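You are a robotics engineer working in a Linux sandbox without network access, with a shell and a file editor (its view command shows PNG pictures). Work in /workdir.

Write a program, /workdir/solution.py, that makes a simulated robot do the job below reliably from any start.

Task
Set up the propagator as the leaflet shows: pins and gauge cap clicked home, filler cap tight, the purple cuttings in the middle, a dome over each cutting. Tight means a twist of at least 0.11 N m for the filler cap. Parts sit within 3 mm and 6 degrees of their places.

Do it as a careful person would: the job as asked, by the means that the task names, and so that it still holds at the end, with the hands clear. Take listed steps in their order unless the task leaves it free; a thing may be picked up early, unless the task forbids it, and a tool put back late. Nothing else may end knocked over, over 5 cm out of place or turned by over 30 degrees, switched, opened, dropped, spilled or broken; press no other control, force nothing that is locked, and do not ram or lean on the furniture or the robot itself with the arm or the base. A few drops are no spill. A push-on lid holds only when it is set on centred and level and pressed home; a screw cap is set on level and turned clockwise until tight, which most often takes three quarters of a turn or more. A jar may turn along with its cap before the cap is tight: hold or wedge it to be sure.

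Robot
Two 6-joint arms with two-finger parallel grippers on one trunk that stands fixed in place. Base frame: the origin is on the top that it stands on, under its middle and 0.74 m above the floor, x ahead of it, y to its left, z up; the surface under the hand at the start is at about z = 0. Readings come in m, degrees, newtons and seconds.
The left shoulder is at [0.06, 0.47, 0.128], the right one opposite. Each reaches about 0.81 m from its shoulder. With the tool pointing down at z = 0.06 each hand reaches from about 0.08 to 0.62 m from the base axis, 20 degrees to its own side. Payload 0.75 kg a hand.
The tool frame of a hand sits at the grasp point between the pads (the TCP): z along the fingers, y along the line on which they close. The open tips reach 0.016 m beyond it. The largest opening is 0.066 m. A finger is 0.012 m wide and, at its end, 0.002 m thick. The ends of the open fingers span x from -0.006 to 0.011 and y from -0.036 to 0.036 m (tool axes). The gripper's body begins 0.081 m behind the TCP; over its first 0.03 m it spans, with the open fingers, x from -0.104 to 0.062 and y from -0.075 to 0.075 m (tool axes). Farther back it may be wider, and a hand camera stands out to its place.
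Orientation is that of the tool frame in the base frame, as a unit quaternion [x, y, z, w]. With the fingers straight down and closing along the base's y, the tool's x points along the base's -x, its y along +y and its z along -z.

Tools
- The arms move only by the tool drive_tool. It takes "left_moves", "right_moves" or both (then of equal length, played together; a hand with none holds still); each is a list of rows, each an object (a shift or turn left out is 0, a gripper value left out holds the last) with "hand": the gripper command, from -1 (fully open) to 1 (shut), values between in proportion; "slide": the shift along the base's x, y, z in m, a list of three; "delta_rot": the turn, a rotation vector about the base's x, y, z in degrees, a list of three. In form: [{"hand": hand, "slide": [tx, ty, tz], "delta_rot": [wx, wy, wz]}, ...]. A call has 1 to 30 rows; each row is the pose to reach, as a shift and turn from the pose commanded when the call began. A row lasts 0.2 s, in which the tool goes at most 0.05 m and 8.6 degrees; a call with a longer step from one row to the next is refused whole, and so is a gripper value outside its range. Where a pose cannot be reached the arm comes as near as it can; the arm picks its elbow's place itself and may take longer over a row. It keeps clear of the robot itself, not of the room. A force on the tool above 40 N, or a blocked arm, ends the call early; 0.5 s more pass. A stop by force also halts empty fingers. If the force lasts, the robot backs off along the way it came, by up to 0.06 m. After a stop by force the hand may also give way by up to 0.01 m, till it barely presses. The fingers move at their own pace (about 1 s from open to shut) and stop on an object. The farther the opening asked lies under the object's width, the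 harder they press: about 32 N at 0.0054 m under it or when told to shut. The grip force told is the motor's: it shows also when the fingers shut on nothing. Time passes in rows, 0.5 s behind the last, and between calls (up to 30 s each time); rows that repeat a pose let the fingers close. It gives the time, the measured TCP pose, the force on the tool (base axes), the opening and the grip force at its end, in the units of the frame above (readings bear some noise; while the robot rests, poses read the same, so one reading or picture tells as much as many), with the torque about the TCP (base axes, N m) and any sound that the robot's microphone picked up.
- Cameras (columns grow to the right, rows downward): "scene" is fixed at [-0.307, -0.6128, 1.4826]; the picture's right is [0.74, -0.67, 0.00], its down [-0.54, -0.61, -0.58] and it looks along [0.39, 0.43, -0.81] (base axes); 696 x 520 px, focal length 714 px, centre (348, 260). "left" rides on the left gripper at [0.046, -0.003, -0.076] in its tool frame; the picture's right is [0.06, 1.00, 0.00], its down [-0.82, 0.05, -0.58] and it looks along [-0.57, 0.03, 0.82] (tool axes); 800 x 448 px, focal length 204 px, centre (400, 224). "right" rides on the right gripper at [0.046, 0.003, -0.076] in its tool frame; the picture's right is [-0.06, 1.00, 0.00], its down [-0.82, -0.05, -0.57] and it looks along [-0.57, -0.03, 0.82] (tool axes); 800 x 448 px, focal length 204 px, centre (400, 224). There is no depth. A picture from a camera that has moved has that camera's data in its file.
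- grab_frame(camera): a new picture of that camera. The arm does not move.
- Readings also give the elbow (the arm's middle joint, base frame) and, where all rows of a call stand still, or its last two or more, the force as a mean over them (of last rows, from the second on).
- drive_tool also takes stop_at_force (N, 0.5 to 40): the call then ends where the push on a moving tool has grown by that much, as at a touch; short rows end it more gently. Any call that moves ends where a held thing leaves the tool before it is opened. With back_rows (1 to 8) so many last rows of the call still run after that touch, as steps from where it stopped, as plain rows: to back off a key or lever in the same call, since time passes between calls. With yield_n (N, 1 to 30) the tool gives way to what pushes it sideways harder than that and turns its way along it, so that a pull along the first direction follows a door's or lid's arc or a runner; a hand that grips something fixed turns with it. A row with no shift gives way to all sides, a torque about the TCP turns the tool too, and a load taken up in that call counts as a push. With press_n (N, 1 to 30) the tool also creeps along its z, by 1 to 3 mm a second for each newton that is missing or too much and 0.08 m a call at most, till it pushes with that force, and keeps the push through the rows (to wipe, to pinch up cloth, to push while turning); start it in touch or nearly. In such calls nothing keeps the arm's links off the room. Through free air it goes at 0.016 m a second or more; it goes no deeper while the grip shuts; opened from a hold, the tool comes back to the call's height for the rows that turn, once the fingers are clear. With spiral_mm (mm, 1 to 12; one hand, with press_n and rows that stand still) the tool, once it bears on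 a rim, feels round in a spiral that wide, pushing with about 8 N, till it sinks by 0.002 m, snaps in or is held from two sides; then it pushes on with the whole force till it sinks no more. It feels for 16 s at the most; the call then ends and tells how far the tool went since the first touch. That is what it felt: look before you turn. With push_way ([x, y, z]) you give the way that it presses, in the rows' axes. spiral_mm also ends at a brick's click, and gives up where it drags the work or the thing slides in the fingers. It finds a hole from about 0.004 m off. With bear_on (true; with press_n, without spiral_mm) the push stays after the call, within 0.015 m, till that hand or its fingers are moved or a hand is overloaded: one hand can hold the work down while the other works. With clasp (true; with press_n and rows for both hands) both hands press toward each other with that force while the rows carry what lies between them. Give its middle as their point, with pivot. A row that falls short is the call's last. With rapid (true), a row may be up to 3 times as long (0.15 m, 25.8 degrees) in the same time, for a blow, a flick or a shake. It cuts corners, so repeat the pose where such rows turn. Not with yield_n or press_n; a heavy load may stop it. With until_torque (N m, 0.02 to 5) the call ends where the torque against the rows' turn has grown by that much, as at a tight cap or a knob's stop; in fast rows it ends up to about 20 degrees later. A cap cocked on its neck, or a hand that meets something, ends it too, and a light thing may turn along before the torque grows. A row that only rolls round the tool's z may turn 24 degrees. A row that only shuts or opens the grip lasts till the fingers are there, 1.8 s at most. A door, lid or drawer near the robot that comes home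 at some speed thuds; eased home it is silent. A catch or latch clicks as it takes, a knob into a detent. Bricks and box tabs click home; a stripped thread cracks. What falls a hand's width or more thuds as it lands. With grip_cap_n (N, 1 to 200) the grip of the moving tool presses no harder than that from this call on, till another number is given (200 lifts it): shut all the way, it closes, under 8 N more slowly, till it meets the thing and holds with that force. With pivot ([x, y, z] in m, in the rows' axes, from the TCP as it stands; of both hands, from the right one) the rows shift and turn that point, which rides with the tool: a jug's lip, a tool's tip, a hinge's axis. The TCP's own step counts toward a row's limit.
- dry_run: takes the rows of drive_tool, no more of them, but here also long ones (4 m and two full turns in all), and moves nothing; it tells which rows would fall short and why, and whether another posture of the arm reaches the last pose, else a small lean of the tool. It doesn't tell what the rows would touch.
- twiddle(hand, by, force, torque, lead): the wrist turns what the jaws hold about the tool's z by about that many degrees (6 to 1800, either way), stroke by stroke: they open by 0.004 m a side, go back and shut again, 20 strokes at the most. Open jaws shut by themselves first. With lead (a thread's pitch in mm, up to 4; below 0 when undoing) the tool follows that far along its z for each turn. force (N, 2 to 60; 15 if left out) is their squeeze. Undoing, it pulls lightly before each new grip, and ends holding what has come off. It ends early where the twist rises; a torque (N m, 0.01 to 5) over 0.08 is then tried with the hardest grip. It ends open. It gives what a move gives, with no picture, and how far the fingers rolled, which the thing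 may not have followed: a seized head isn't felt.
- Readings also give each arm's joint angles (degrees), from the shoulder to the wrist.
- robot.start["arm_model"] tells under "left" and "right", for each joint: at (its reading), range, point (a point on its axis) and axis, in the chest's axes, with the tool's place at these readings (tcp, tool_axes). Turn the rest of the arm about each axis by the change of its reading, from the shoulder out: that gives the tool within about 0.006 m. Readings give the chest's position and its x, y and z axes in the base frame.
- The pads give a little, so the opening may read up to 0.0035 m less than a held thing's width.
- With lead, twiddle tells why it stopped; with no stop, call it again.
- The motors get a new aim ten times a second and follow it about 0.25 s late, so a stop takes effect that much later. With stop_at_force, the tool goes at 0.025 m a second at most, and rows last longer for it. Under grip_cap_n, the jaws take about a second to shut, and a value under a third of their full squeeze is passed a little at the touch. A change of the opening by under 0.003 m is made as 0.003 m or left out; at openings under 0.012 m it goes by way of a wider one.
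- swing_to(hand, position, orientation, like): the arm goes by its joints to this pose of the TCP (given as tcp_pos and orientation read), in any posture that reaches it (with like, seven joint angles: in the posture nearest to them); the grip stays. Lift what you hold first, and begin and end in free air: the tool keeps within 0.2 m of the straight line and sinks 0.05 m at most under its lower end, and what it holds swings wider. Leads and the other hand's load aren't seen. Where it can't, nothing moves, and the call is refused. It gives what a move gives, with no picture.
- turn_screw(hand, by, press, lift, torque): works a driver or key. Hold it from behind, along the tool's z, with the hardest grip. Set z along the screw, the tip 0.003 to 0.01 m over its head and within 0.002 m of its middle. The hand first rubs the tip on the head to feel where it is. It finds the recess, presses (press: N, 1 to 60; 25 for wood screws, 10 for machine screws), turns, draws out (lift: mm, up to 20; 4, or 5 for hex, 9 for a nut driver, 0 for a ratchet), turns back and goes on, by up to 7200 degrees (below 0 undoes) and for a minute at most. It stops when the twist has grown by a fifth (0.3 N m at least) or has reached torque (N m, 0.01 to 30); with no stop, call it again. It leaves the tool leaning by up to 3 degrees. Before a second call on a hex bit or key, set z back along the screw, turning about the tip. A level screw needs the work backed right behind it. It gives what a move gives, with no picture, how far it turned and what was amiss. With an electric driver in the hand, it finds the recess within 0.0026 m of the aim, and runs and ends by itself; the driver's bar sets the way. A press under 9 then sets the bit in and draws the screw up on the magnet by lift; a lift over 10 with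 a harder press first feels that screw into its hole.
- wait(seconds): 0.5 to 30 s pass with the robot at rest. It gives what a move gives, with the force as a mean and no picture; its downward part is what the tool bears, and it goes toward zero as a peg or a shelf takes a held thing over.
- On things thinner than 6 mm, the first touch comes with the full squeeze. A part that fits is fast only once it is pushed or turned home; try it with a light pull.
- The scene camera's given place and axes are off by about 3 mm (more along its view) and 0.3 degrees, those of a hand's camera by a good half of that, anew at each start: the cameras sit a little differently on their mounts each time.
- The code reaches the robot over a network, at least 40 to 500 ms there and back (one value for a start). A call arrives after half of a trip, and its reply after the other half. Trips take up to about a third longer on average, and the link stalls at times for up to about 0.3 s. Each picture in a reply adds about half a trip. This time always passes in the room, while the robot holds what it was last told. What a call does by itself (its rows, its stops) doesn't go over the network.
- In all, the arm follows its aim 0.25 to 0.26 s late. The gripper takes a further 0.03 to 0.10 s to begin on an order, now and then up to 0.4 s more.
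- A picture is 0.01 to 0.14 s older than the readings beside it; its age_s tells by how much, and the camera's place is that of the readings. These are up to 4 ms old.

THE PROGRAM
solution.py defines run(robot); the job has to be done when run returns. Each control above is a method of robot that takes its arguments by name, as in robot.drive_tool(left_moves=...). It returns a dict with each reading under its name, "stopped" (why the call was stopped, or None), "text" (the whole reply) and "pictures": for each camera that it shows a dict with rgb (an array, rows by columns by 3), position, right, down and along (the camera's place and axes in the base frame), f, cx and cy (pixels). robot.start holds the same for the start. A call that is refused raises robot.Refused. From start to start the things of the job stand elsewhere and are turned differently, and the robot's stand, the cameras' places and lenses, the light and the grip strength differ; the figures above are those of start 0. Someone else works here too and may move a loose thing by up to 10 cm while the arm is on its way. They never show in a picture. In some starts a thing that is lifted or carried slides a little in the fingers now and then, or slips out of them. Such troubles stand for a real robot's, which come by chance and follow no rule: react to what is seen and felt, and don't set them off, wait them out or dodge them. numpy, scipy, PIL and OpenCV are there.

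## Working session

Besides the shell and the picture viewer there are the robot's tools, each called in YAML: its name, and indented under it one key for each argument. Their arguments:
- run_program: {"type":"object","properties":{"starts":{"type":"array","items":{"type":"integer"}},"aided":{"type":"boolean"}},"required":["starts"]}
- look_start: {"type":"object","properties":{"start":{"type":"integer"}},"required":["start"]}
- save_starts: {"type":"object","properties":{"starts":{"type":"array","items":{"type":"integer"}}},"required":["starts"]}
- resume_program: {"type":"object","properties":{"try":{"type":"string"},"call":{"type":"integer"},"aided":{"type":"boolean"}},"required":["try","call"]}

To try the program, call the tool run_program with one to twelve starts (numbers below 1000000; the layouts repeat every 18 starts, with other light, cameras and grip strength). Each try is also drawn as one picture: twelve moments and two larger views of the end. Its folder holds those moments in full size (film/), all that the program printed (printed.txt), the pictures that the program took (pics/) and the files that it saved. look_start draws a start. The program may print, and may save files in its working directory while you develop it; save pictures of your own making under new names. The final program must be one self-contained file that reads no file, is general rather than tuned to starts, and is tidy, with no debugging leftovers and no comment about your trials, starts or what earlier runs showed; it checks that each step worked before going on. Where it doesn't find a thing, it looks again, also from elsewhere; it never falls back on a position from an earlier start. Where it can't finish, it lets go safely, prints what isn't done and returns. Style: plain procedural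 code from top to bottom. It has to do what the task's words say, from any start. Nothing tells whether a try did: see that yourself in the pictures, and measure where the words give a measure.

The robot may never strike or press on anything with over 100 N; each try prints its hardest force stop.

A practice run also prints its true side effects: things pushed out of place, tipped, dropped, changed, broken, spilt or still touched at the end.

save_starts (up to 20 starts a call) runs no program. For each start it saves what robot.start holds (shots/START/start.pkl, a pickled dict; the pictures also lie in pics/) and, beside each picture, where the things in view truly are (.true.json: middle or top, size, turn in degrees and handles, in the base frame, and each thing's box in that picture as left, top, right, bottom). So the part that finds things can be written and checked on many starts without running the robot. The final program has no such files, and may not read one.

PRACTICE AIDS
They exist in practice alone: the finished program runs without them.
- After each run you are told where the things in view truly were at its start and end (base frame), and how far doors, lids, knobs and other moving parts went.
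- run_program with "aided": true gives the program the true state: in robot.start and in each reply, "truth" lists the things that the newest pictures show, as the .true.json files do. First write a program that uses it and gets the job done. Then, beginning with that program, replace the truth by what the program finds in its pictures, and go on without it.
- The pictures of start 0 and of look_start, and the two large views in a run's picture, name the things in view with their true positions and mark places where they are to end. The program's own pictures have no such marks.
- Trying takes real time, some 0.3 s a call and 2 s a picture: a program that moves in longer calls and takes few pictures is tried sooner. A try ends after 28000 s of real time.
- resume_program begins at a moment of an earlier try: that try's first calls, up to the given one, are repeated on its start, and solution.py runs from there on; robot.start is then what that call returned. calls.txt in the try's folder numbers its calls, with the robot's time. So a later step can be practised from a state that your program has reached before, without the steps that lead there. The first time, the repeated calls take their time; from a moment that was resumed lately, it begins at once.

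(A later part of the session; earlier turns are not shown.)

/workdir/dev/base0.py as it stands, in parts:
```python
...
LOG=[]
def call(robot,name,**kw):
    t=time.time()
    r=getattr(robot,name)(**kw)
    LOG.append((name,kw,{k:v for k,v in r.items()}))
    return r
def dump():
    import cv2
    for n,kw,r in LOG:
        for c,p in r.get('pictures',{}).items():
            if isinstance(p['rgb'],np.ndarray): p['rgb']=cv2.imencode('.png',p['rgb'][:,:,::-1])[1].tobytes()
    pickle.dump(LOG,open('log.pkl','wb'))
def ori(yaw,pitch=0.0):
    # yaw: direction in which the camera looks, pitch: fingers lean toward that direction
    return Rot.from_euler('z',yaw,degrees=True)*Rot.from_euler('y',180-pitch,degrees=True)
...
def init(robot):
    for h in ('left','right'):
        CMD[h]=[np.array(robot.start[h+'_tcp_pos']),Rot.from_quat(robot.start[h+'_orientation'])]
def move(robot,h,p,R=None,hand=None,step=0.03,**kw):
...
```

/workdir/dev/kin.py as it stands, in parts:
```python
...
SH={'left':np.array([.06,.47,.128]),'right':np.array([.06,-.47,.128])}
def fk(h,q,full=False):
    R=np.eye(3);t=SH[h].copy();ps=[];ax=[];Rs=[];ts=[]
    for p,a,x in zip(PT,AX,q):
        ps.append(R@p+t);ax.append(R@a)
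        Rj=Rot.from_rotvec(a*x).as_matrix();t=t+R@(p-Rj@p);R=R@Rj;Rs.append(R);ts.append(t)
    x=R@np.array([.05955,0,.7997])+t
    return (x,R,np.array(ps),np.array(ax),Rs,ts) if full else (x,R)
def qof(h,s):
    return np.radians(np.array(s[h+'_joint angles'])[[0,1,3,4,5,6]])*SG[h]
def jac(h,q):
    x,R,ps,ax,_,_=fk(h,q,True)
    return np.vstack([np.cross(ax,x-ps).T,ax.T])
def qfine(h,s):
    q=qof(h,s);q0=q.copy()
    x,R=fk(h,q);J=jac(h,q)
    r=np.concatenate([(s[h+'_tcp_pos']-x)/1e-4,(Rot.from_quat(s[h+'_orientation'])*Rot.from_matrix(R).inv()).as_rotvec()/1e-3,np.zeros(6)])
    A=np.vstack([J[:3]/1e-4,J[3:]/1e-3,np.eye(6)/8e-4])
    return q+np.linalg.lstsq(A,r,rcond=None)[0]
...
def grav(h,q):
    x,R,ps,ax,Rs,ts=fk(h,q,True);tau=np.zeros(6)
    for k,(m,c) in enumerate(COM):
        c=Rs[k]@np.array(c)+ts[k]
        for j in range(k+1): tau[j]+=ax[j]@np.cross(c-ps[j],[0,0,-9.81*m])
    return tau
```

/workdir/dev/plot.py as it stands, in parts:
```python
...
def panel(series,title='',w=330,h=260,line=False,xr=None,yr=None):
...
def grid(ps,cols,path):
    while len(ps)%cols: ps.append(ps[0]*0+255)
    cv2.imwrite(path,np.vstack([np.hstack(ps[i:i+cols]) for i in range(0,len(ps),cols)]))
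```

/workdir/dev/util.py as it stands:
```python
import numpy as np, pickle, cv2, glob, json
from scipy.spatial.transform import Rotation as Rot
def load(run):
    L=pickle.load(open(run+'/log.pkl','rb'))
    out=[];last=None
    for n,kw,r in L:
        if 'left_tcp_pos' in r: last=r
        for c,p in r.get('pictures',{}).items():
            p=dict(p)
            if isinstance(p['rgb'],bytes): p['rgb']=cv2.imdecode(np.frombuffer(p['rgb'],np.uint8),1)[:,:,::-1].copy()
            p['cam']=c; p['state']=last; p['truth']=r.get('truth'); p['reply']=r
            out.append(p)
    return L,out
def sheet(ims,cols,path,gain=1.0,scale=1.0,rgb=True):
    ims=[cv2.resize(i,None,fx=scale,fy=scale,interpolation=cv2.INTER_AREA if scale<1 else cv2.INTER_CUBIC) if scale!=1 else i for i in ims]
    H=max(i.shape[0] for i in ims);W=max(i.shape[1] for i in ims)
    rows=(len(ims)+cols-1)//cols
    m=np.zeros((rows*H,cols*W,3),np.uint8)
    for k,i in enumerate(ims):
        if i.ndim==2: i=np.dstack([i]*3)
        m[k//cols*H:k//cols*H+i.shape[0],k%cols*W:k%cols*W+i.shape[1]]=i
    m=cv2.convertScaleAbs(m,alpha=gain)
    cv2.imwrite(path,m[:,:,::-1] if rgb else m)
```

View /workdir/v/a.png

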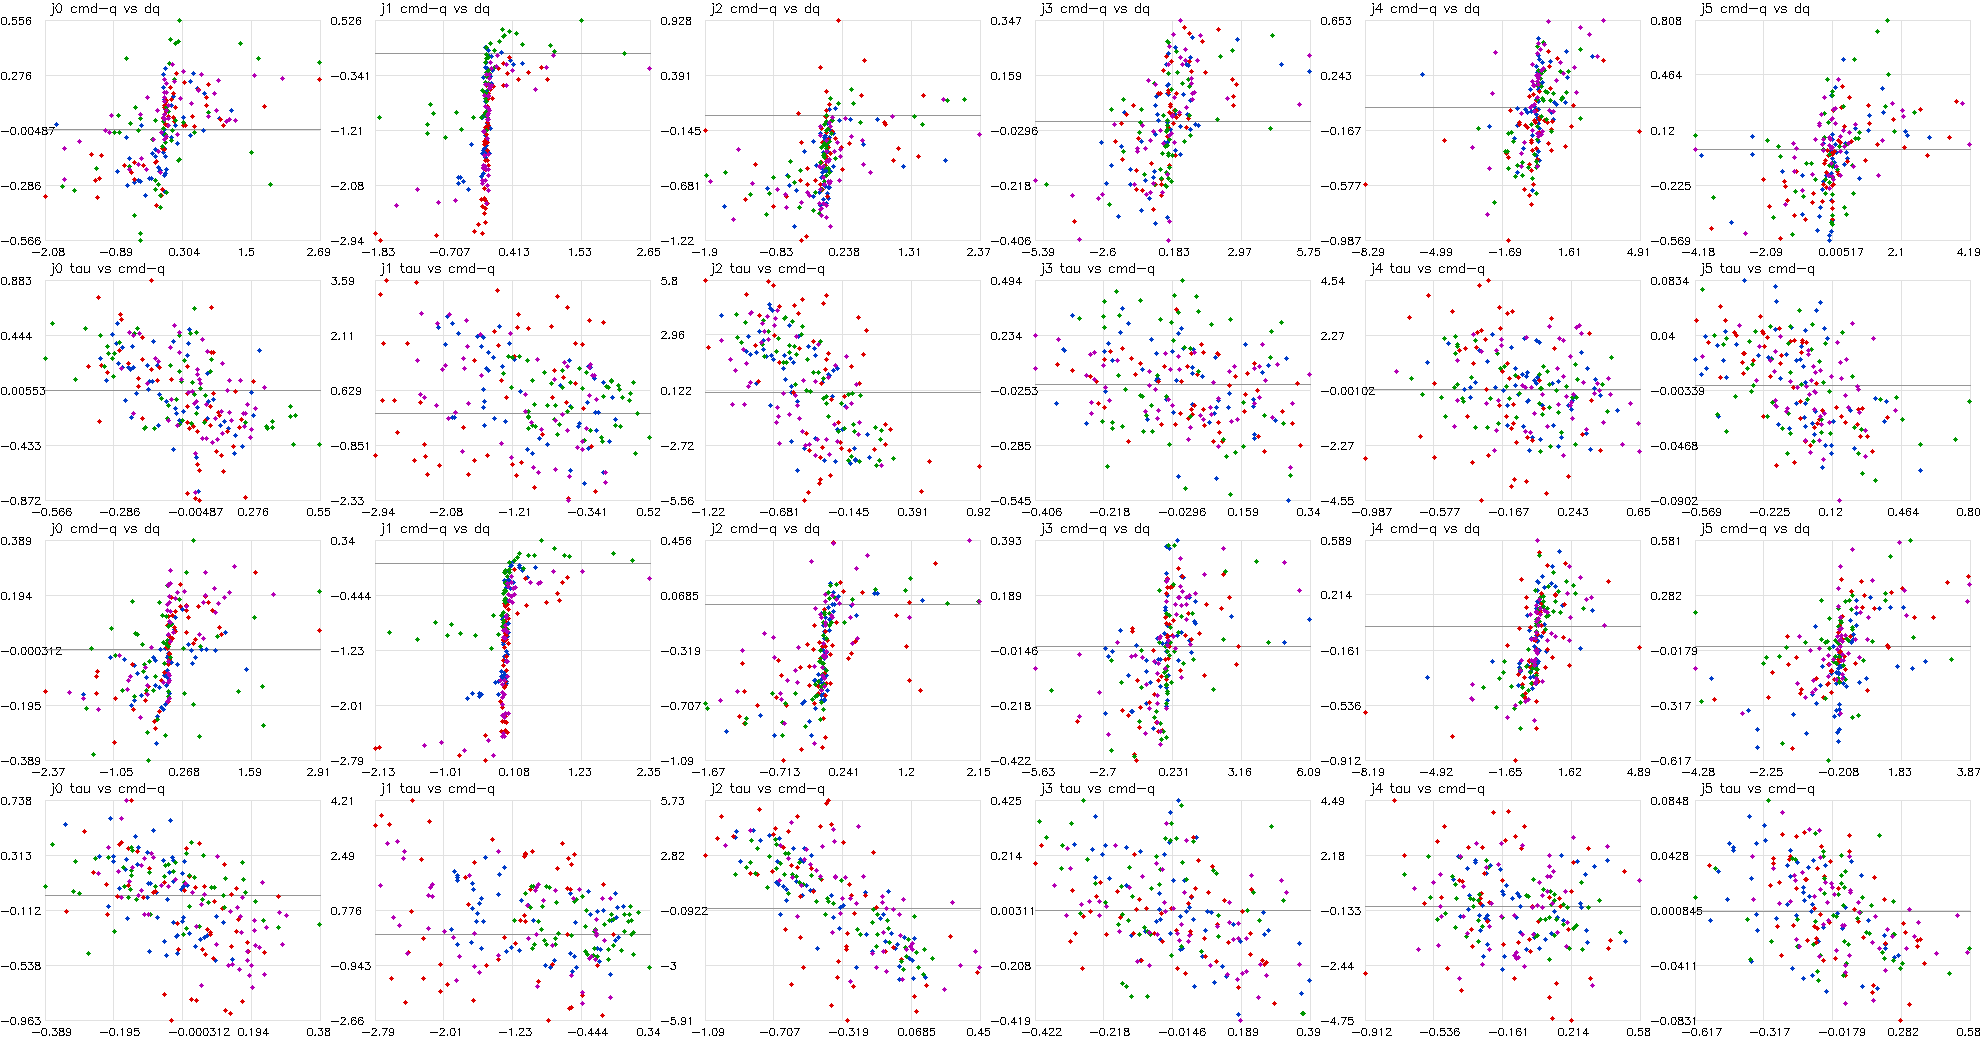

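```bash
cd /workdir; cat dev/base0.py dev/kin.py > solution.py; cat >> solution.py <<'EOF'
def print(*a): pass
def run(robot):
    init(robot)
    LOG.append(('start',{},dict(robot.start)))
    move(robot,'right',[0.3,-0.45,0.28])
    for h,p,R in (('left',[0.33,0.1,0.17],ori(-50,0)),):
        move(robot,h,p,R)
        r=call(robot,'swing_to',hand=h,position=p,orientation=list(map(float,R.as_quat())))
        r=call(robot,'wait',seconds=2)
        q0=qfine(h,r)
        for i in range(5):
            x,Rm=fk(h,q0); q0=q0+np.linalg.solve(jac(h,q0),np.r_[p-x,(R*Rot.from_matrix(Rm).inv()).as_rotvec()])
        u=np.r_[np.arange(0,30),np.arange(30,-30,-1),np.arange(-30,10)]/30
        for w in u:
            q=q0+np.radians([0.8,2.5,1.2,1.2,1.5,1.5])*w
            x,Rm=fk(h,q)
            move(robot,h,x,Rot.from_matrix(Rm),step=0.01)
            LOG.append(('qcmd',dict(h=h,q=q.copy()),{}))
        for k in range(10):
            call(robot,'wait',seconds=1)
            LOG.append(('qcmd',dict(h=h,q=q.copy()),{}))
    dump()
EOF
cat > dev/fr2.py <<'EOF'
from util import *; from kin import *; from plot import *
import sys
np.set_printoptions(suppress=True,linewidth=200,precision=2)
ps=[]
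for run in sys.argv[1:]:
  L=pickle.load(open(run+'/log.pkl','rb'));S=[]
  for n,kw,r in L:
    if n=='qcmd':
        h=kw['h'];q=qfine(h,last);tau=jac(h,q).T@np.r_[last[h+'_wrist_force'],last[h+'_torque']]
        S.append((np.degrees(kw['q']),np.degrees(q),np.degrees(qof(h,last)),tau,np.r_[last[h+'_wrist_force'],last[h+'_torque']]))
    else: last=r
  S=np.array(S);t=np.arange(len(S))
  ps+=[panel([(t,S[:,k,j]-S[0,0,j]) for k in range(3)],f'j{j}',w=640,h=330) for j in range(6)]
  ps+=[panel([(t,S[:,3,j]) for j in range(3)],'tau',w=640,h=330),panel([(t,S[:,3,j]) for j in range(3,6)],'tau',w=640,h=330),panel([(t,S[:,4,j]) for j in range(3)],'F',w=640,h=330)]
grid(ps,3,'../v/a.png')
EOF
```

```text
(no output)
```

run_program:
  starts: [0]

```text
start 0: the program ran to its end; ended at 184 s after 144 calls; force stops 0; side effects: none; picture: runs/005_start0/film.png
truly, at the start (base frame, m): propagator trough middle [0.347, 0.169, 0.03], turned -81.0 degrees; propagator deck middle [0.232, 0.192, 0.013], turned -93.0 degrees; wick pot middle [0.104, -0.061, 0.02], turned 175.0 degrees; green cutting middle [0.261, 0.43, 0.055], turned 91.0 degrees; plant dome middle [0.473, 0.252, 0.046], turned 100.0 degrees; wick pot middle [0.529, -0.087, 0.02], turned -14.0 degrees; purple cutting middle [0.093, 0.285, 0.05], turned 18.0 degrees; plant dome middle [0.473, 0.324, 0.046], turned 101.0 degrees; wick pot middle [0.389, -0.066, 0.02], turned 69.0 degrees; purple cutting middle [0.327, 0.431, 0.055], turned -109.0 degrees; plant dome middle [0.468, 0.164, 0.046], turned 0.0 degrees; wick pot middle [0.502, -0.012, 0.02], turned 94.0 degrees; green cutting middle [0.491, 0.393, 0.05], turned -45.0 degrees; plant dome middle [0.457, 0.074, 0.046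], turned -59.0 degrees; gauge tube middle [0.483, -0.184, 0.036], turned 71.0 degrees; gauge float middle [0.403, -0.132, 0.048], turned 90.0 degrees
truly, at the end (base frame, m): propagator trough middle [0.347, 0.169, 0.03], turned -81.0 degrees; propagator deck middle [0.232, 0.192, 0.013], turned -93.0 degrees; wick pot middle [0.104, -0.061, 0.02], turned 175.0 degrees; green cutting middle [0.261, 0.43, 0.055], turned 91.0 degrees; plant dome middle [0.473, 0.252, 0.046], turned 100.0 degrees; wick pot middle [0.529, -0.087, 0.02], turned -14.0 degrees; purple cutting middle [0.093, 0.285, 0.05], turned 18.0 degrees; plant dome middle [0.473, 0.324, 0.046], turned 101.0 degrees; wick pot middle [0.389, -0.066, 0.02], turned 69.0 degrees; purple cutting middle [0.327, 0.431, 0.055], turned -109.0 degrees; plant dome middle [0.468, 0.164, 0.046], turned 0.0 degrees; wick pot middle [0.502, -0.012, 0.02], turned 94.0 degrees; green cutting middle [0.491, 0.393, 0.05], turned -45.0 degrees; plant dome middle [0.457, 0.074, 0.046], turned -59.0 degrees; gauge tube middle [0.483, -0.184, 0.036], turned 71.0 degrees; gauge float middle [0.403, -0.132, 0.048], turned 90.0 degrees
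```

```bash
cd /workdir/dev; python3 fr2.py ../runs/005_start0
```

```text
(no output)
```

View /workdir/v/a.png

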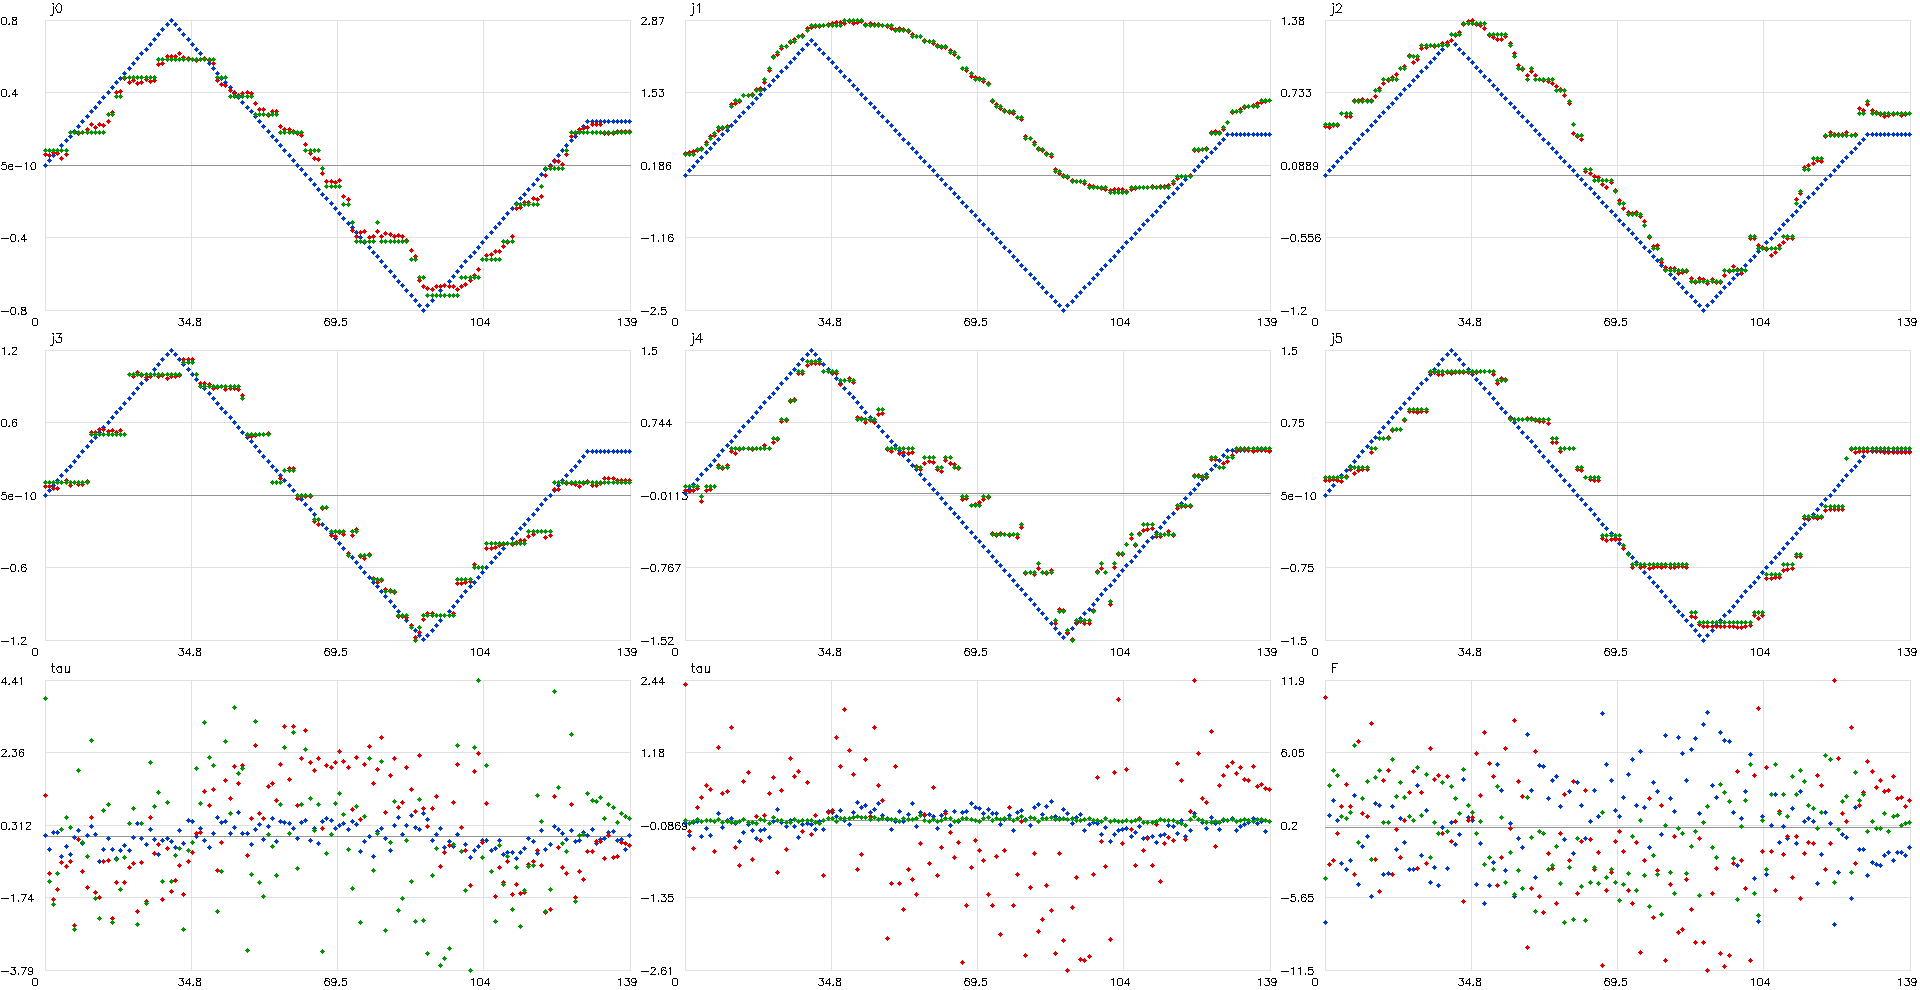

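```bash
cd /workdir; cat dev/base0.py dev/kin.py > solution.py; cat >> solution.py <<'EOF'
def print(*a): pass
def run(robot):
    init(robot)
    LOG.append(('start',{},dict(robot.start)))
    move(robot,'right',[0.3,-0.45,0.28])
    for h,p,R in (('left',[0.33,0.1,0.17],ori(-50,0)),):
        move(robot,h,p,R)
        r=call(robot,'swing_to',hand=h,position=p,orientation=list(map(float,R.as_quat())))
        r=call(robot,'wait',seconds=2)
        q0=qfine(h,r)
        for i in range(5):
            x,Rm=fk(h,q0); q0=q0+np.linalg.solve(jac(h,q0),np.r_[p-x,(R*Rot.from_matrix(Rm).inv()).as_rotvec()])
        def log(): LOG.append(('qcmd',dict(h=h,q=q0.copy()),{}))
        for n in (1,10):
          for k in range(20):
            call(robot,'drive_tool',left_moves=[dict(slide=[0,0,0])]*n); log()
        for k in range(20):
            call(robot,'drive_tool',left_moves=[dict(slide=[0,0,0.0001*(-1)**k])]); log()
        for k in range(20):
            call(robot,'drive_tool',left_moves=[dict(slide=[0,0,0.0001*(-1)**k])]*10); log()
        for k in range(20):
            call(robot,'drive_tool',left_moves=[dict(slide=[0,0,z]) for z in (0.02,0.04,0.04,0.03,0.02,0.01,0,0)]); log()
        for k in range(20):
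            call(robot,'drive_tool',left_moves=[dict(slide=[0,0,z]) for z in [0.02,0.04,0.04]+list(np.linspace(0.04,0,20))+[0,0]]); log()
    dump()
EOF
```

```text
(no output)
```

run_program:
  starts: [0]

```text
start 0: the program ran to its end; ended at 326 s after 124 calls; force stops 0; side effects: none; picture: runs/006_start0/film.png
truly, at the start (base frame, m): propagator trough middle [0.347, 0.169, 0.03], turned -81.0 degrees; propagator deck middle [0.232, 0.192, 0.013], turned -93.0 degrees; wick pot middle [0.104, -0.061, 0.02], turned 175.0 degrees; green cutting middle [0.261, 0.43, 0.055], turned 91.0 degrees; plant dome middle [0.473, 0.252, 0.046], turned 100.0 degrees; wick pot middle [0.529, -0.087, 0.02], turned -14.0 degrees; purple cutting middle [0.093, 0.285, 0.05], turned 18.0 degrees; plant dome middle [0.473, 0.324, 0.046], turned 101.0 degrees; wick pot middle [0.389, -0.066, 0.02], turned 69.0 degrees; purple cutting middle [0.327, 0.431, 0.055], turned -109.0 degrees; plant dome middle [0.468, 0.164, 0.046], turned 0.0 degrees; wick pot middle [0.502, -0.012, 0.02], turned 94.0 degrees; green cutting middle [0.491, 0.393, 0.05], turned -45.0 degrees; plant dome middle [0.457, 0.074, 0.046], turned -59.0 degrees; gauge tube middle [0.483, -0.184, 0.036], turned 71.0 degrees; gauge float middle [0.403, -0.132, 0.048], turned 90.0 degrees
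truly, at the end (base frame, m): propagator trough middle [0.347, 0.169, 0.03], turned -81.0 degrees; propagator deck middle [0.232, 0.192, 0.013], turned -93.0 degrees; wick pot middle [0.104, -0.061, 0.02], turned 175.0 degrees; green cutting middle [0.261, 0.43, 0.055], turned 91.0 degrees; plant dome middle [0.473, 0.252, 0.046], turned 100.0 degrees; wick pot middle [0.529, -0.087, 0.02], turned -14.0 degrees; purple cutting middle [0.093, 0.285, 0.05], turned 18.0 degrees; plant dome middle [0.473, 0.324, 0.046], turned 101.0 degrees; wick pot middle [0.389, -0.066, 0.02], turned 69.0 degrees; purple cutting middle [0.327, 0.431, 0.055], turned -109.0 degrees; plant dome middle [0.468, 0.164, 0.046], turned 0.0 degrees; wick pot middle [0.502, -0.012, 0.02], turned 94.0 degrees; green cutting middle [0.491, 0.393, 0.05], turned -45.0 degrees; plant dome middle [0.457, 0.074, 0.046], turned -59.0 degrees; gauge tube middle [0.483, -0.184, 0.036], turned 71.0 degrees; gauge float middle [0.403, -0.132, 0.048], turned 90.0 degrees
```

```bash
cd /workdir/dev; sed -i "s/^grid(ps/  X=np.array([fk(h,np.radians(s[1]))[0] for s in S])*1e3; ps+=[panel([(t,X[:,k]-X[0,k])],'xyz'[k],w=640,h=330) for k in range(3)]\ngrid(ps/" fr2.py; python3 fr2.py ../runs/006_start0
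```

```text
(no output)
```

View /workdir/v/a.png

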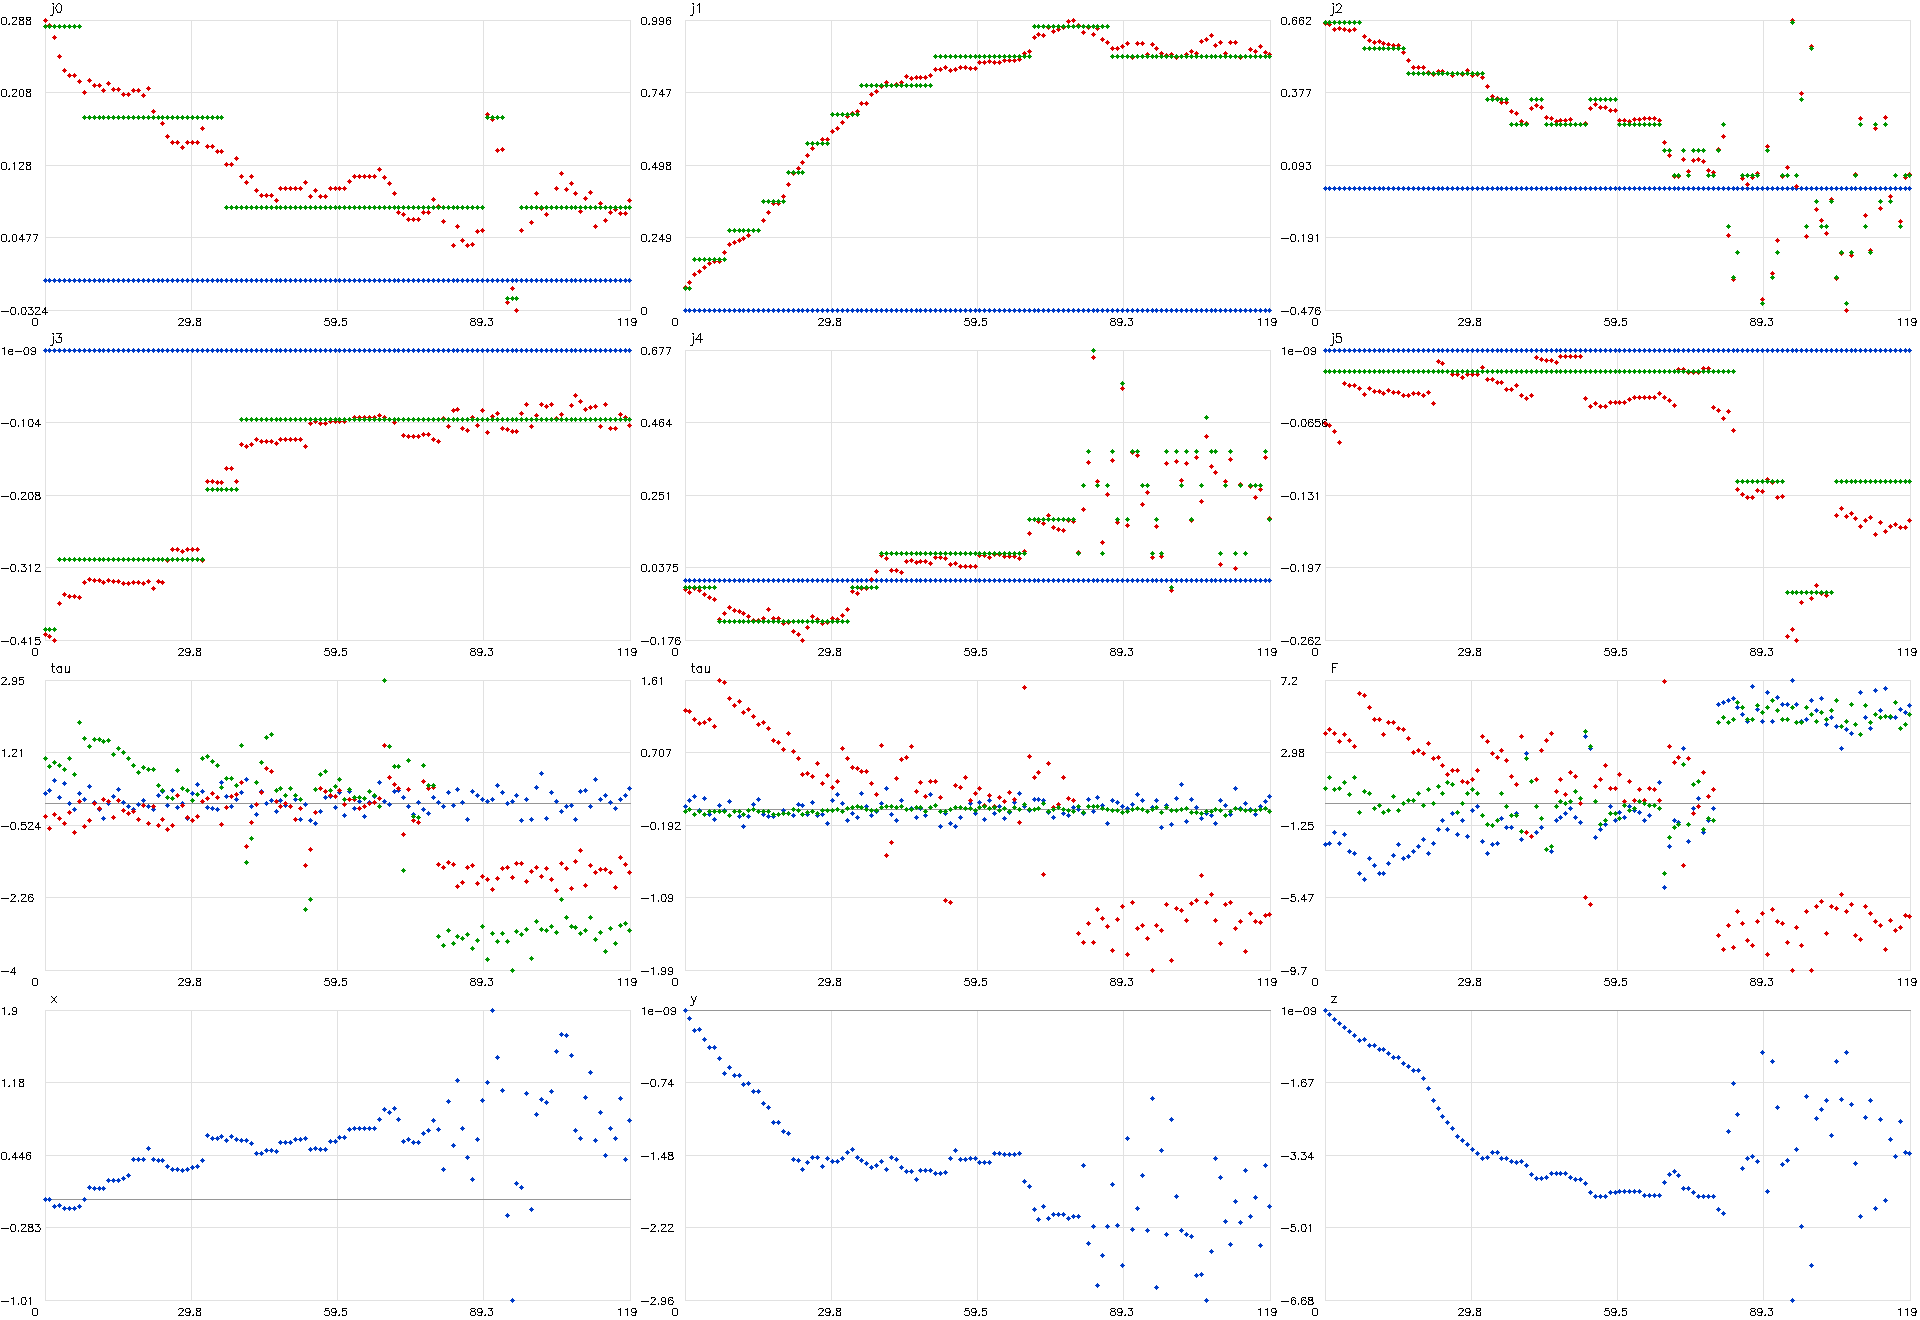

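```bash
cd /workdir/dev; cat > fr3.py <<'EOF'
from util import *; from kin import *; from plot import *
np.set_printoptions(suppress=True,linewidth=200,precision=3)
def ik(h,p,R,q):
    for i in range(8):
        x,Rm=fk(h,q); q=q+np.linalg.solve(jac(h,q),np.r_[p-x,(R*Rot.from_matrix(Rm).inv()).as_rotvec()])
    return q
ps=[]
for runs in (['004_start0','003_start0'],['004_start3']):
  S=[]
  for run in runs:
    L=pickle.load(open('../runs/'+run+'/log.pkl','rb'))
    last=L[0][2]
    C={h:[np.array(last[h+'_tcp_pos']),Rot.from_quat(last[h+'_orientation'])] for h in SH}
    for n,kw,r in L:
        if n=='swing_to': C[kw['hand']]=[np.array(kw['position']),Rot.from_quat(kw['orientation'])]
        if n=='drive_tool':
            h=list(kw)[0].split('_')[0];rows=kw[h+'_moves']
            P=[(C[h][0]+w['slide'],Rot.from_rotvec(w['delta_rot'],degrees=True)*C[h][1]) for w in rows]
            q=qfine(h,r);qc=ik(h,*P[-1],q)
            dq=q-qfine(h,last)
            if len(rows)>3:
                dq=qc-ik(h,*P[-3],qc); dq[np.abs(dq)<np.radians([1,3,2,1,1,1])]=0
            C[h]=list(P[-1])
            S.append((np.degrees(q-qc),np.degrees(dq),grav(h,q),np.full(6,h=='left'),np.full(6,len(rows))))
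        if 'time' in r: last=r
  S=np.array(S)
  for j in range(6):
    up=S[:,1,j]>0.25;dn=S[:,1,j]<-0.25;m=up|dn;s=np.sign(S[m,1,j]);g=S[m,2,j]
    A=np.column_stack([np.ones(m.sum()),g,-s,-s*abs(g)]) if j==1 else np.column_stack([np.ones(m.sum()),-s])
    c=np.linalg.lstsq(A,S[m,0,j],rcond=None)[0];print(j,c,(S[m,0,j]-A@c).std())
    big=S[:,4,j]>3
    ps.append(panel([(S[k,2,j] if j else np.arange(k.sum()),S[k,0,j]) for k in (up&~big,dn&~big,up&big,dn&big) if k.any()],f'j{j} q-cmd vs g'))
grid(ps,6,'../v/a.png')
EOF
python3 fr3.py
```

```text
0 [-0.052  0.135] 0.34447944216519144
1 [0.379 0.072 0.719 0.039] 0.6993540818410398
2 [0.523 0.169] 1.6329629991874803
3 [0.041 0.116] 0.32358656918728596
4 [0.108 0.209] 0.7908303600972179
5 [-0.02   0.127] 0.3437335679041024
0 [0.022 0.096] 0.12516593707368434
1 [0.162 0.172 0.397 0.109] 0.17684515233011291
2 [0.369 0.298] 0.2167043097336338
3 [0.013 0.14 ] 0.13134576835657008
4 [0.091 0.218] 0.20874544431719508
5 [0.021 0.147] 0.19126236099279248
```

View /workdir/v/a.png

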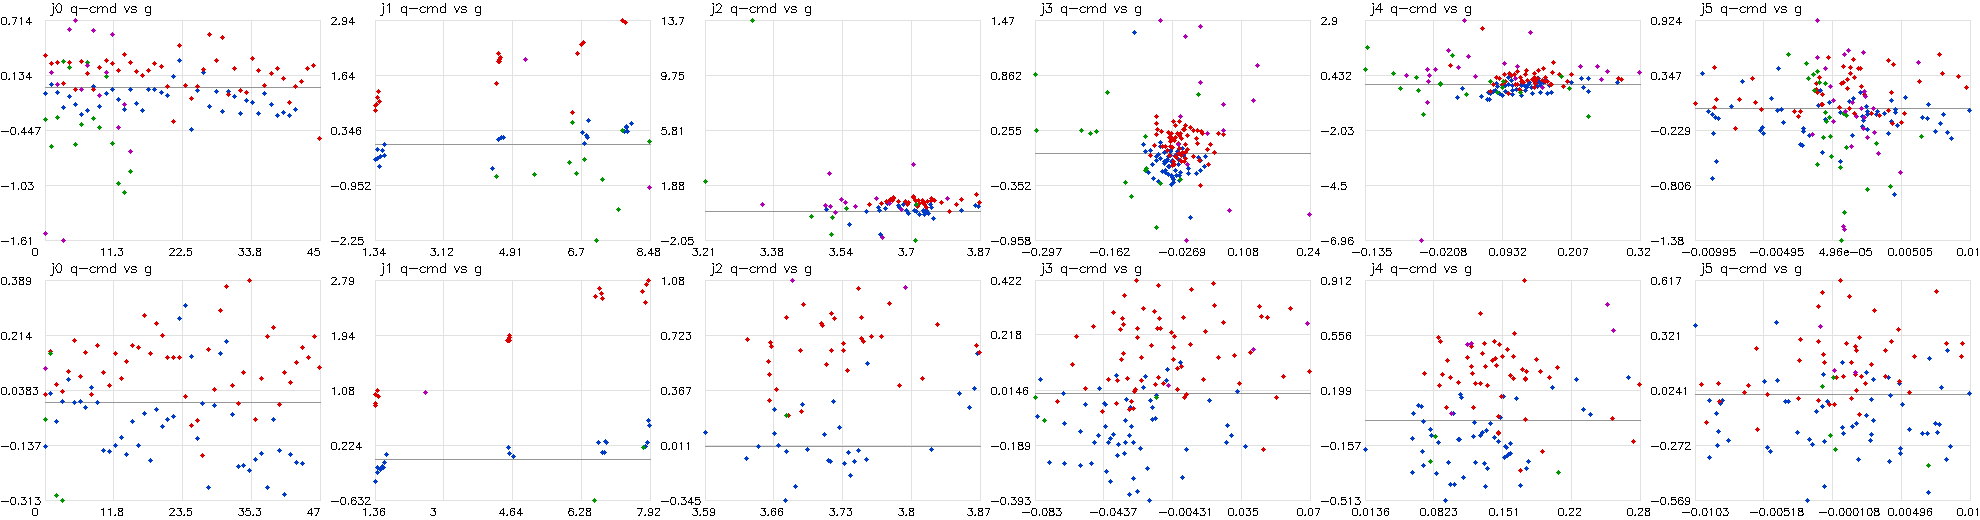

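```bash
cd /workdir
cat > dev/ctl0.py <<'EOF'
import numpy as np, cv2, pickle
from scipy.spatial.transform import Rotation as Rot
LOG=[]; OUT=[]
def say(*a): OUT.append(' '.join(str(np.round(x,4)) if isinstance(x,(np.ndarray,float)) else str(x) for x in a))
def dump():
    for n,kw,r in LOG:
        for c,p in r.get('pictures',{}).items():
            if isinstance(p['rgb'],np.ndarray): p['rgb']=cv2.imencode('.png',p['rgb'][:,:,::-1])[1].tobytes()
    pickle.dump(LOG,open('log.pkl','wb')); open('out.txt','w').write('\n'.join(OUT)+'\n')
W={}
def call(name,**kw):
    r=getattr(W['robot'],name)(**kw)
    LOG.append((name,kw,{k:(v if k!='pictures' else {c:dict(p) for c,p in v.items()}) for k,v in r.items()}))
    if 'time' in r: W['last']=r
    if r.get('truth'): W['truth']=r['truth']
    extra=[l for l in r['text'].split('\n') if not l.startswith(('time','left_','right_','chest','left joints','right joints','taken'))]
    if extra: say('   [%d %s]'%(len(LOG)-1,name),extra)
    return r
def ori(yaw,pitch=0.0,roll=0.0):
    return (Rot.from_euler('z',yaw,degrees=True)*Rot.from_euler('x',roll,degrees=True)*Rot.from_euler('y',180-pitch,degrees=True)).as_matrix()
def ik(h,p,R):
    w=p-0.1997*R[:,2]-SH[h];q0=np.arctan2(w[1],w[0]);r=np.hypot(w[0],w[1]);D=np.hypot(r,w[2]);L1=np.hypot(.05955,.3)
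    if D>0.603: raise ValueError('reach %.3f'%D)
    phi=np.arctan2(r,w[2]);q1=phi-np.arccos((L1**2+D*D-.09)/(2*L1*D))-np.arctan2(.05955,.3);f=phi+np.arccos((.09+D*D-L1**2)/(.6*D))
    M=Rot.from_euler('ZY',[q0,f]).as_matrix().T@R
    q3=np.arctan2(M[1,2],M[0,2]);q4=np.arccos(M[2,2]);q5=np.arctan2(M[2,1],-M[2,0])
    return np.array([q0,q1,f-q1,q3,q4,q5])
CAL={'left':(np.radians([-0.09,-0.6,-0.48,-0.68,-0.2,0.18]),np.radians([0,.01,.1,-.12,-.17,-.09])),'right':(np.radians([-0.62,-0.76,0.06,1.05,0.97,1.01]),np.radians([0,.03,.05,.04,-.4,-.08]))}
def err(h,q): return CAL[h][0]+CAL[h][1]*grav(h,q)
def qnow(h):
    q=qfine(h,W['last']);return q+err(h,q)
def now(h): return fk(h,qnow(h))
def band(h,q):
    g=grav(h,q)
    return np.radians([0,.16+.172*g[1],.1*g[2],.7*g[3],.7*g[4],0]),np.radians([.12,.4+.109*abs(g[1]),.3,.14,.22,.15])
CMD={};BIAS={}
def sync(h,p=None,R=None):
    if p is None: p,R=now(h)
    q=ik(h,np.array(p),R);q=q-err(h,q);q=q-band(h,q)[0];x,M=fk(h,q)
    call('swing_to',hand=h,position=x.tolist(),orientation=Rot.from_matrix(M).as_quat().tolist())
    CMD[h]=(x,M);BIAS[h]=np.zeros(6)
def drive(h,p,R=None,step=0.025,hand=None,learn=True,**kw):
    p0,R0=now(h);p=np.array(p,float);R=R0 if R is None else R
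    rv=Rot.from_matrix(R@R0.T).as_rotvec()
    n=int(np.ceil(max(np.linalg.norm(p-p0)/step,np.linalg.norm(rv)/0.09,1e-3)))
    ts=np.arange(1,n+1)/n
    if n>1: ts=np.r_[ts[:-1],1-.45/n,1-.12/n,1]
    qs=[qfine(h,W['last'])];poses=[];s=np.zeros(6)
    for t in ts:
        q=ik(h,p0+t*(p-p0),Rot.from_rotvec(rv*t).as_matrix()@R0);q=q-err(h,q)
        s=np.clip(s+(q-qs[-1])/np.radians(.1),-1,1);qs.append(q)
        b,d=band(h,q);poses.append(fk(h,q-b+d*s-BIAS[h]))
    poses.append(poses[-1])
    while poses:
        x0,M0=CMD[h]
        rows=[dict(slide=(x-x0).tolist(),delta_rot=Rot.from_matrix(M@M0.T).as_rotvec(degrees=True).tolist()) for x,M in poses[:30]]
        if hand is not None:
            for r in rows: r['hand']=hand
        r=call('drive_tool',**{h+'_moves':rows},**kw);CMD[h]=poses[:30][-1];poses=poses[30:]
        if r['stopped']: say('STOP',r['stopped']);break
    e=qfine(h,r)-qs[-1]
    if learn: BIAS[h]+=0.4*np.clip(e,-.01,.01)
    return now(h)[0]-p
def go(h,p,R=None,tol=0.001,tries=5,**kw):
    R=now(h)[1] if R is None else R;es=[]
    for i in range(tries):
        e=drive(h,p,R,**kw);es.append((e*1e3).round(1).tolist())
        if np.linalg.norm(e*[1,1,.6])<tol: break
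    say('go',h,np.array(p),es)
def grip(h,w,**kw):
    r=call('drive_tool',**{h+'_moves':[dict(hand=float(np.clip(1-2*w/0.066,-1,1)))]*2},**kw)
    say('grip',w,r[h+'_width'],r[h+'_grip_force']);return r
def snap(c): return call('grab_frame',camera=c)['pictures'][c]
def run(robot):
    W['robot']=robot;W['last']=robot.start;LOG.append(('start',{},dict(robot.start)))
    try: main()
    except Exception:
        import traceback; say(traceback.format_exc()); print(traceback.format_exc()[-300:])
    dump()
EOF
cat dev/kin.py dev/ctl0.py > solution.py; cat >> solution.py <<'EOF'
def visit(h,c,views,zs=0.15):
    for yaw,pitch,back in views:
        R=ori(yaw,pitch);p=np.array(c)-back*R[:,2]
        try:
            q=ik(h,p,R);ik(h,np.array([p[0],p[1],zs]),R)
        except ValueError as e: say('skip',c,yaw);continue
        x=now(h)[0]
        go(h,[x[0],x[1],zs],tries=1);go(h,[p[0],p[1],zs],R,tries=1);go(h,p,R,tries=4);snap(h)
    x=now(h)[0];go(h,[x[0],x[1],zs],tries=1)
def main():
    sync('right',[0.3,-0.45,0.25],ori(0));sync('left',[0.33,0.3,0.25],ori(0))
    h='left'
    for w in (0.05,0.035,0.02,0.008,0.0,0.066): grip(h,w);snap(h)
    visit(h,[0.345,0.555,0.012],[(-90,0,0.02),(-90,35,0.025),(0,0,0.02),(-160,0,0.03),(-135,35,0.03)])
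    visit(h,[0.275,0.505,0.012],[(-90,0,0.025),(-90,35,0.03),(-120,35,0.03)])
    visit(h,[0.491,0.393,0.06],[(-90,0,0.01),(-90,35,0.02),(-60,35,0.03)],0.17)
    visit(h,[0.473,0.324,0.09],[(-90,0,0.02),(0,0,0.02),(0,35,0.02)],0.17)
    visit(h,[0.24,0.32,0.03],[(-90,0,0.02),(0,0,0.02),(0,35,0.02)])
    visit(h,[0.32,0.32,0.07],[(-90,0,0.02),(0,0,0.02)])
    visit(h,[0.228,0.1,0.02],[(-90,0,0.02),(0,0,0.02),(0,35,0.02)])
    visit(h,[0.37,0.03,0.07],[(-90,0,0.02),(-30,10,0.02)])
    sync('left',[0.33,0.4,0.25],ori(0))
    h='right'
    for w in (0.05,0.035,0.02,0.008,0.0,0.066): grip(h,w);snap(h)
    visit(h,[0.483,-0.184,0.06],[(90,0,0.03),(90,35,0.015),(135,35,0.015),(60,35,0.0)])
    visit(h,[0.529,-0.087,0.04],[(90,20,0.02),(45,35,0.02)])
    visit(h,[0.403,-0.132,0.09],[(90,0,0.02),(90,35,0.0)],0.17)
    visit(h,[0.389,-0.066,0.05],[(0,0,0.02),(30,30,0.02)],0.17)
    visit(h,[0.104,-0.061,0.04],[(90,0,0.02),(120,35,0.01)])
    visit(h,[0.125,-0.135,0.01],[(90,0,0.02),(90,35,0.02),(170,0,0.02),(170,35,0.02)])
EOF
python3 -c "
exec(open('solution.py').read())
q=np.array([.3,.2,1.2,.3,1.4,-2.]);print(ik('left',*fk('left',q)))"
```

```text
[ 0.3  0.2  1.2  0.3  1.4 -2. ]
```

run_program:
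  starts: [0]
  aided: true

```text
start 0: the program ran to its end; ended at 358 s after 201 calls; force stops 0; side effects: none; picture: runs/007_start0/film.png
truly, at the start (base frame, m): propagator trough middle [0.347, 0.169, 0.03], turned -81.0 degrees; propagator deck middle [0.232, 0.192, 0.013], turned -93.0 degrees; wick pot middle [0.104, -0.061, 0.02], turned 175.0 degrees; green cutting middle [0.261, 0.43, 0.055], turned 91.0 degrees; plant dome middle [0.473, 0.252, 0.046], turned 100.0 degrees; wick pot middle [0.529, -0.087, 0.02], turned -14.0 degrees; purple cutting middle [0.093, 0.285, 0.05], turned 18.0 degrees; plant dome middle [0.473, 0.324, 0.046], turned 101.0 degrees; wick pot middle [0.389, -0.066, 0.02], turned 69.0 degrees; purple cutting middle [0.327, 0.431, 0.055], turned -109.0 degrees; plant dome middle [0.468, 0.164, 0.046], turned 0.0 degrees; wick pot middle [0.502, -0.012, 0.02], turned 94.0 degrees; green cutting middle [0.491, 0.393, 0.05], turned -45.0 degrees; plant dome middle [0.457, 0.074, 0.046], turned -59.0 degrees; gauge tube middle [0.483, -0.184, 0.036], turned 71.0 degrees; gauge float middle [0.403, -0.132, 0.048], turned 90.0 degrees
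truly, at the end (base frame, m): propagator trough middle [0.347, 0.169, 0.03], turned -81.0 degrees; propagator deck middle [0.232, 0.192, 0.013], turned -94.0 degrees; wick pot middle [0.104, -0.061, 0.02], turned 175.0 degrees; green cutting middle [0.261, 0.43, 0.055], turned 91.0 degrees; plant dome middle [0.473, 0.252, 0.046], turned 100.0 degrees; wick pot middle [0.529, -0.087, 0.02], turned -14.0 degrees; purple cutting middle [0.093, 0.285, 0.05], turned 18.0 degrees; plant dome middle [0.473, 0.324, 0.046], turned 101.0 degrees; wick pot middle [0.389, -0.066, 0.02], turned 69.0 degrees; purple cutting middle [0.327, 0.431, 0.055], turned -109.0 degrees; plant dome middle [0.468, 0.164, 0.046], turned 0.0 degrees; wick pot middle [0.502, -0.012, 0.02], turned 94.0 degrees; green cutting middle [0.491, 0.393, 0.05], turned -45.0 degrees; plant dome middle [0.457, 0.074, 0.046], turned -59.0 degrees; gauge tube middle [0.483, -0.184, 0.036], turned 71.0 degrees; gauge float middle [0.403, -0.132, 0.048], turned 90.0 degrees
3, in call
    r=getattr(W['robot'],name)(**kw)
           ~~~~~~~~~~~~^^
Refused: row 1 steps farther than a row can; nothing moved
```

```bash
cd /workdir/dev; cut -c1-190 ../runs/007_start0/out.txt | grep -v "^go.*\]\]$" | head -30; grep "^go.*\], \[" ../runs/007_start0/out.txt | cut -d']' -f2- | cut -c1-120| head -24;  tail -22 ../runs/007_start0/out.txt | cut -c1-150 | head -8; python3 -c "
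from util import *
L,P=load('../runs/007_start0')
print(len(P))
sheet([p['rgb'][::-1,::-1] for p in P[3:9]],2,'../v/a.png',2.2)
sheet([p['rgb'][::-1,::-1][100:,200:600] for p in P[9:34]],5,'../v/b.png',1.5)
"
```

```text
grip 0.05 0.05 0.0
grip 0.035 0.0351 0.0
grip 0.02 0.0199 0.2
grip 0.008 0.008 0.0
grip 0.0 0.0 25.4
grip 0.066 0.0659 0.1
grip 0.05 0.05 0.0
grip 0.035 0.0351 0.1
grip 0.02 0.0199 0.1
grip 0.008 0.008 0.0
grip 0.0 0.0 24.9
grip 0.066 0.0659 0.0
Traceback (most recent call last):
  File "solution.py", line 107, in run
    try: main()
         ~~~~^^
  File "solution.py", line 136, in main
    visit(h,[0.529,-0.087,0.04],[(90,20,0.02),(45,35,0.02)])
    ~~~~~^^^^^^^^^^^^^^^^^^^^^^^^^^^^^^^^^^^^^^^^^^^^^^^^^^^
  File "solution.py", line 118, in visit
    go(h,[x[0],x[1],zs],tries=1);go(h,[p[0],p[1],zs],R,tries=1);go(h,p,R,tries=4);snap(h)
    ~~^^^^^^^^^^^^^^^^^^^^^^^^^^
  File "solution.py", line 98, in go
    e=drive(h,p,R,**kw);es.append((e*1e3).round(1).tolist())
  File "solution.py", line 90, in drive
    r=call('drive_tool',**{h+'_moves':rows},**kw);CMD[h]=poses[:30][-1];poses=poses[30:]
  File "solution.py", line 43, in call
    r=getattr(W['robot'],name)(**kw)
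  File "solution.py", line 107, in run
    try: main()
         ~~~~^^
  File "solution.py", line 136, in main
    visit(h,[0.529,-0.087,0.04],[(90,20,0.02),(45,35,0.02)])
    ~~~~~^^^^^^^^^^^^^^^^^^^^^^^^^^^^^^^^^^^^^^^^^^^^^^^^^^^
  File "solution.py", line 118, in visit
    go(h,[x[0],x[1],zs],tries=1);go(h,[p[0],p[1],zs],R,tries=1);go(h,p,R,tries=4);snap(h)
44
```

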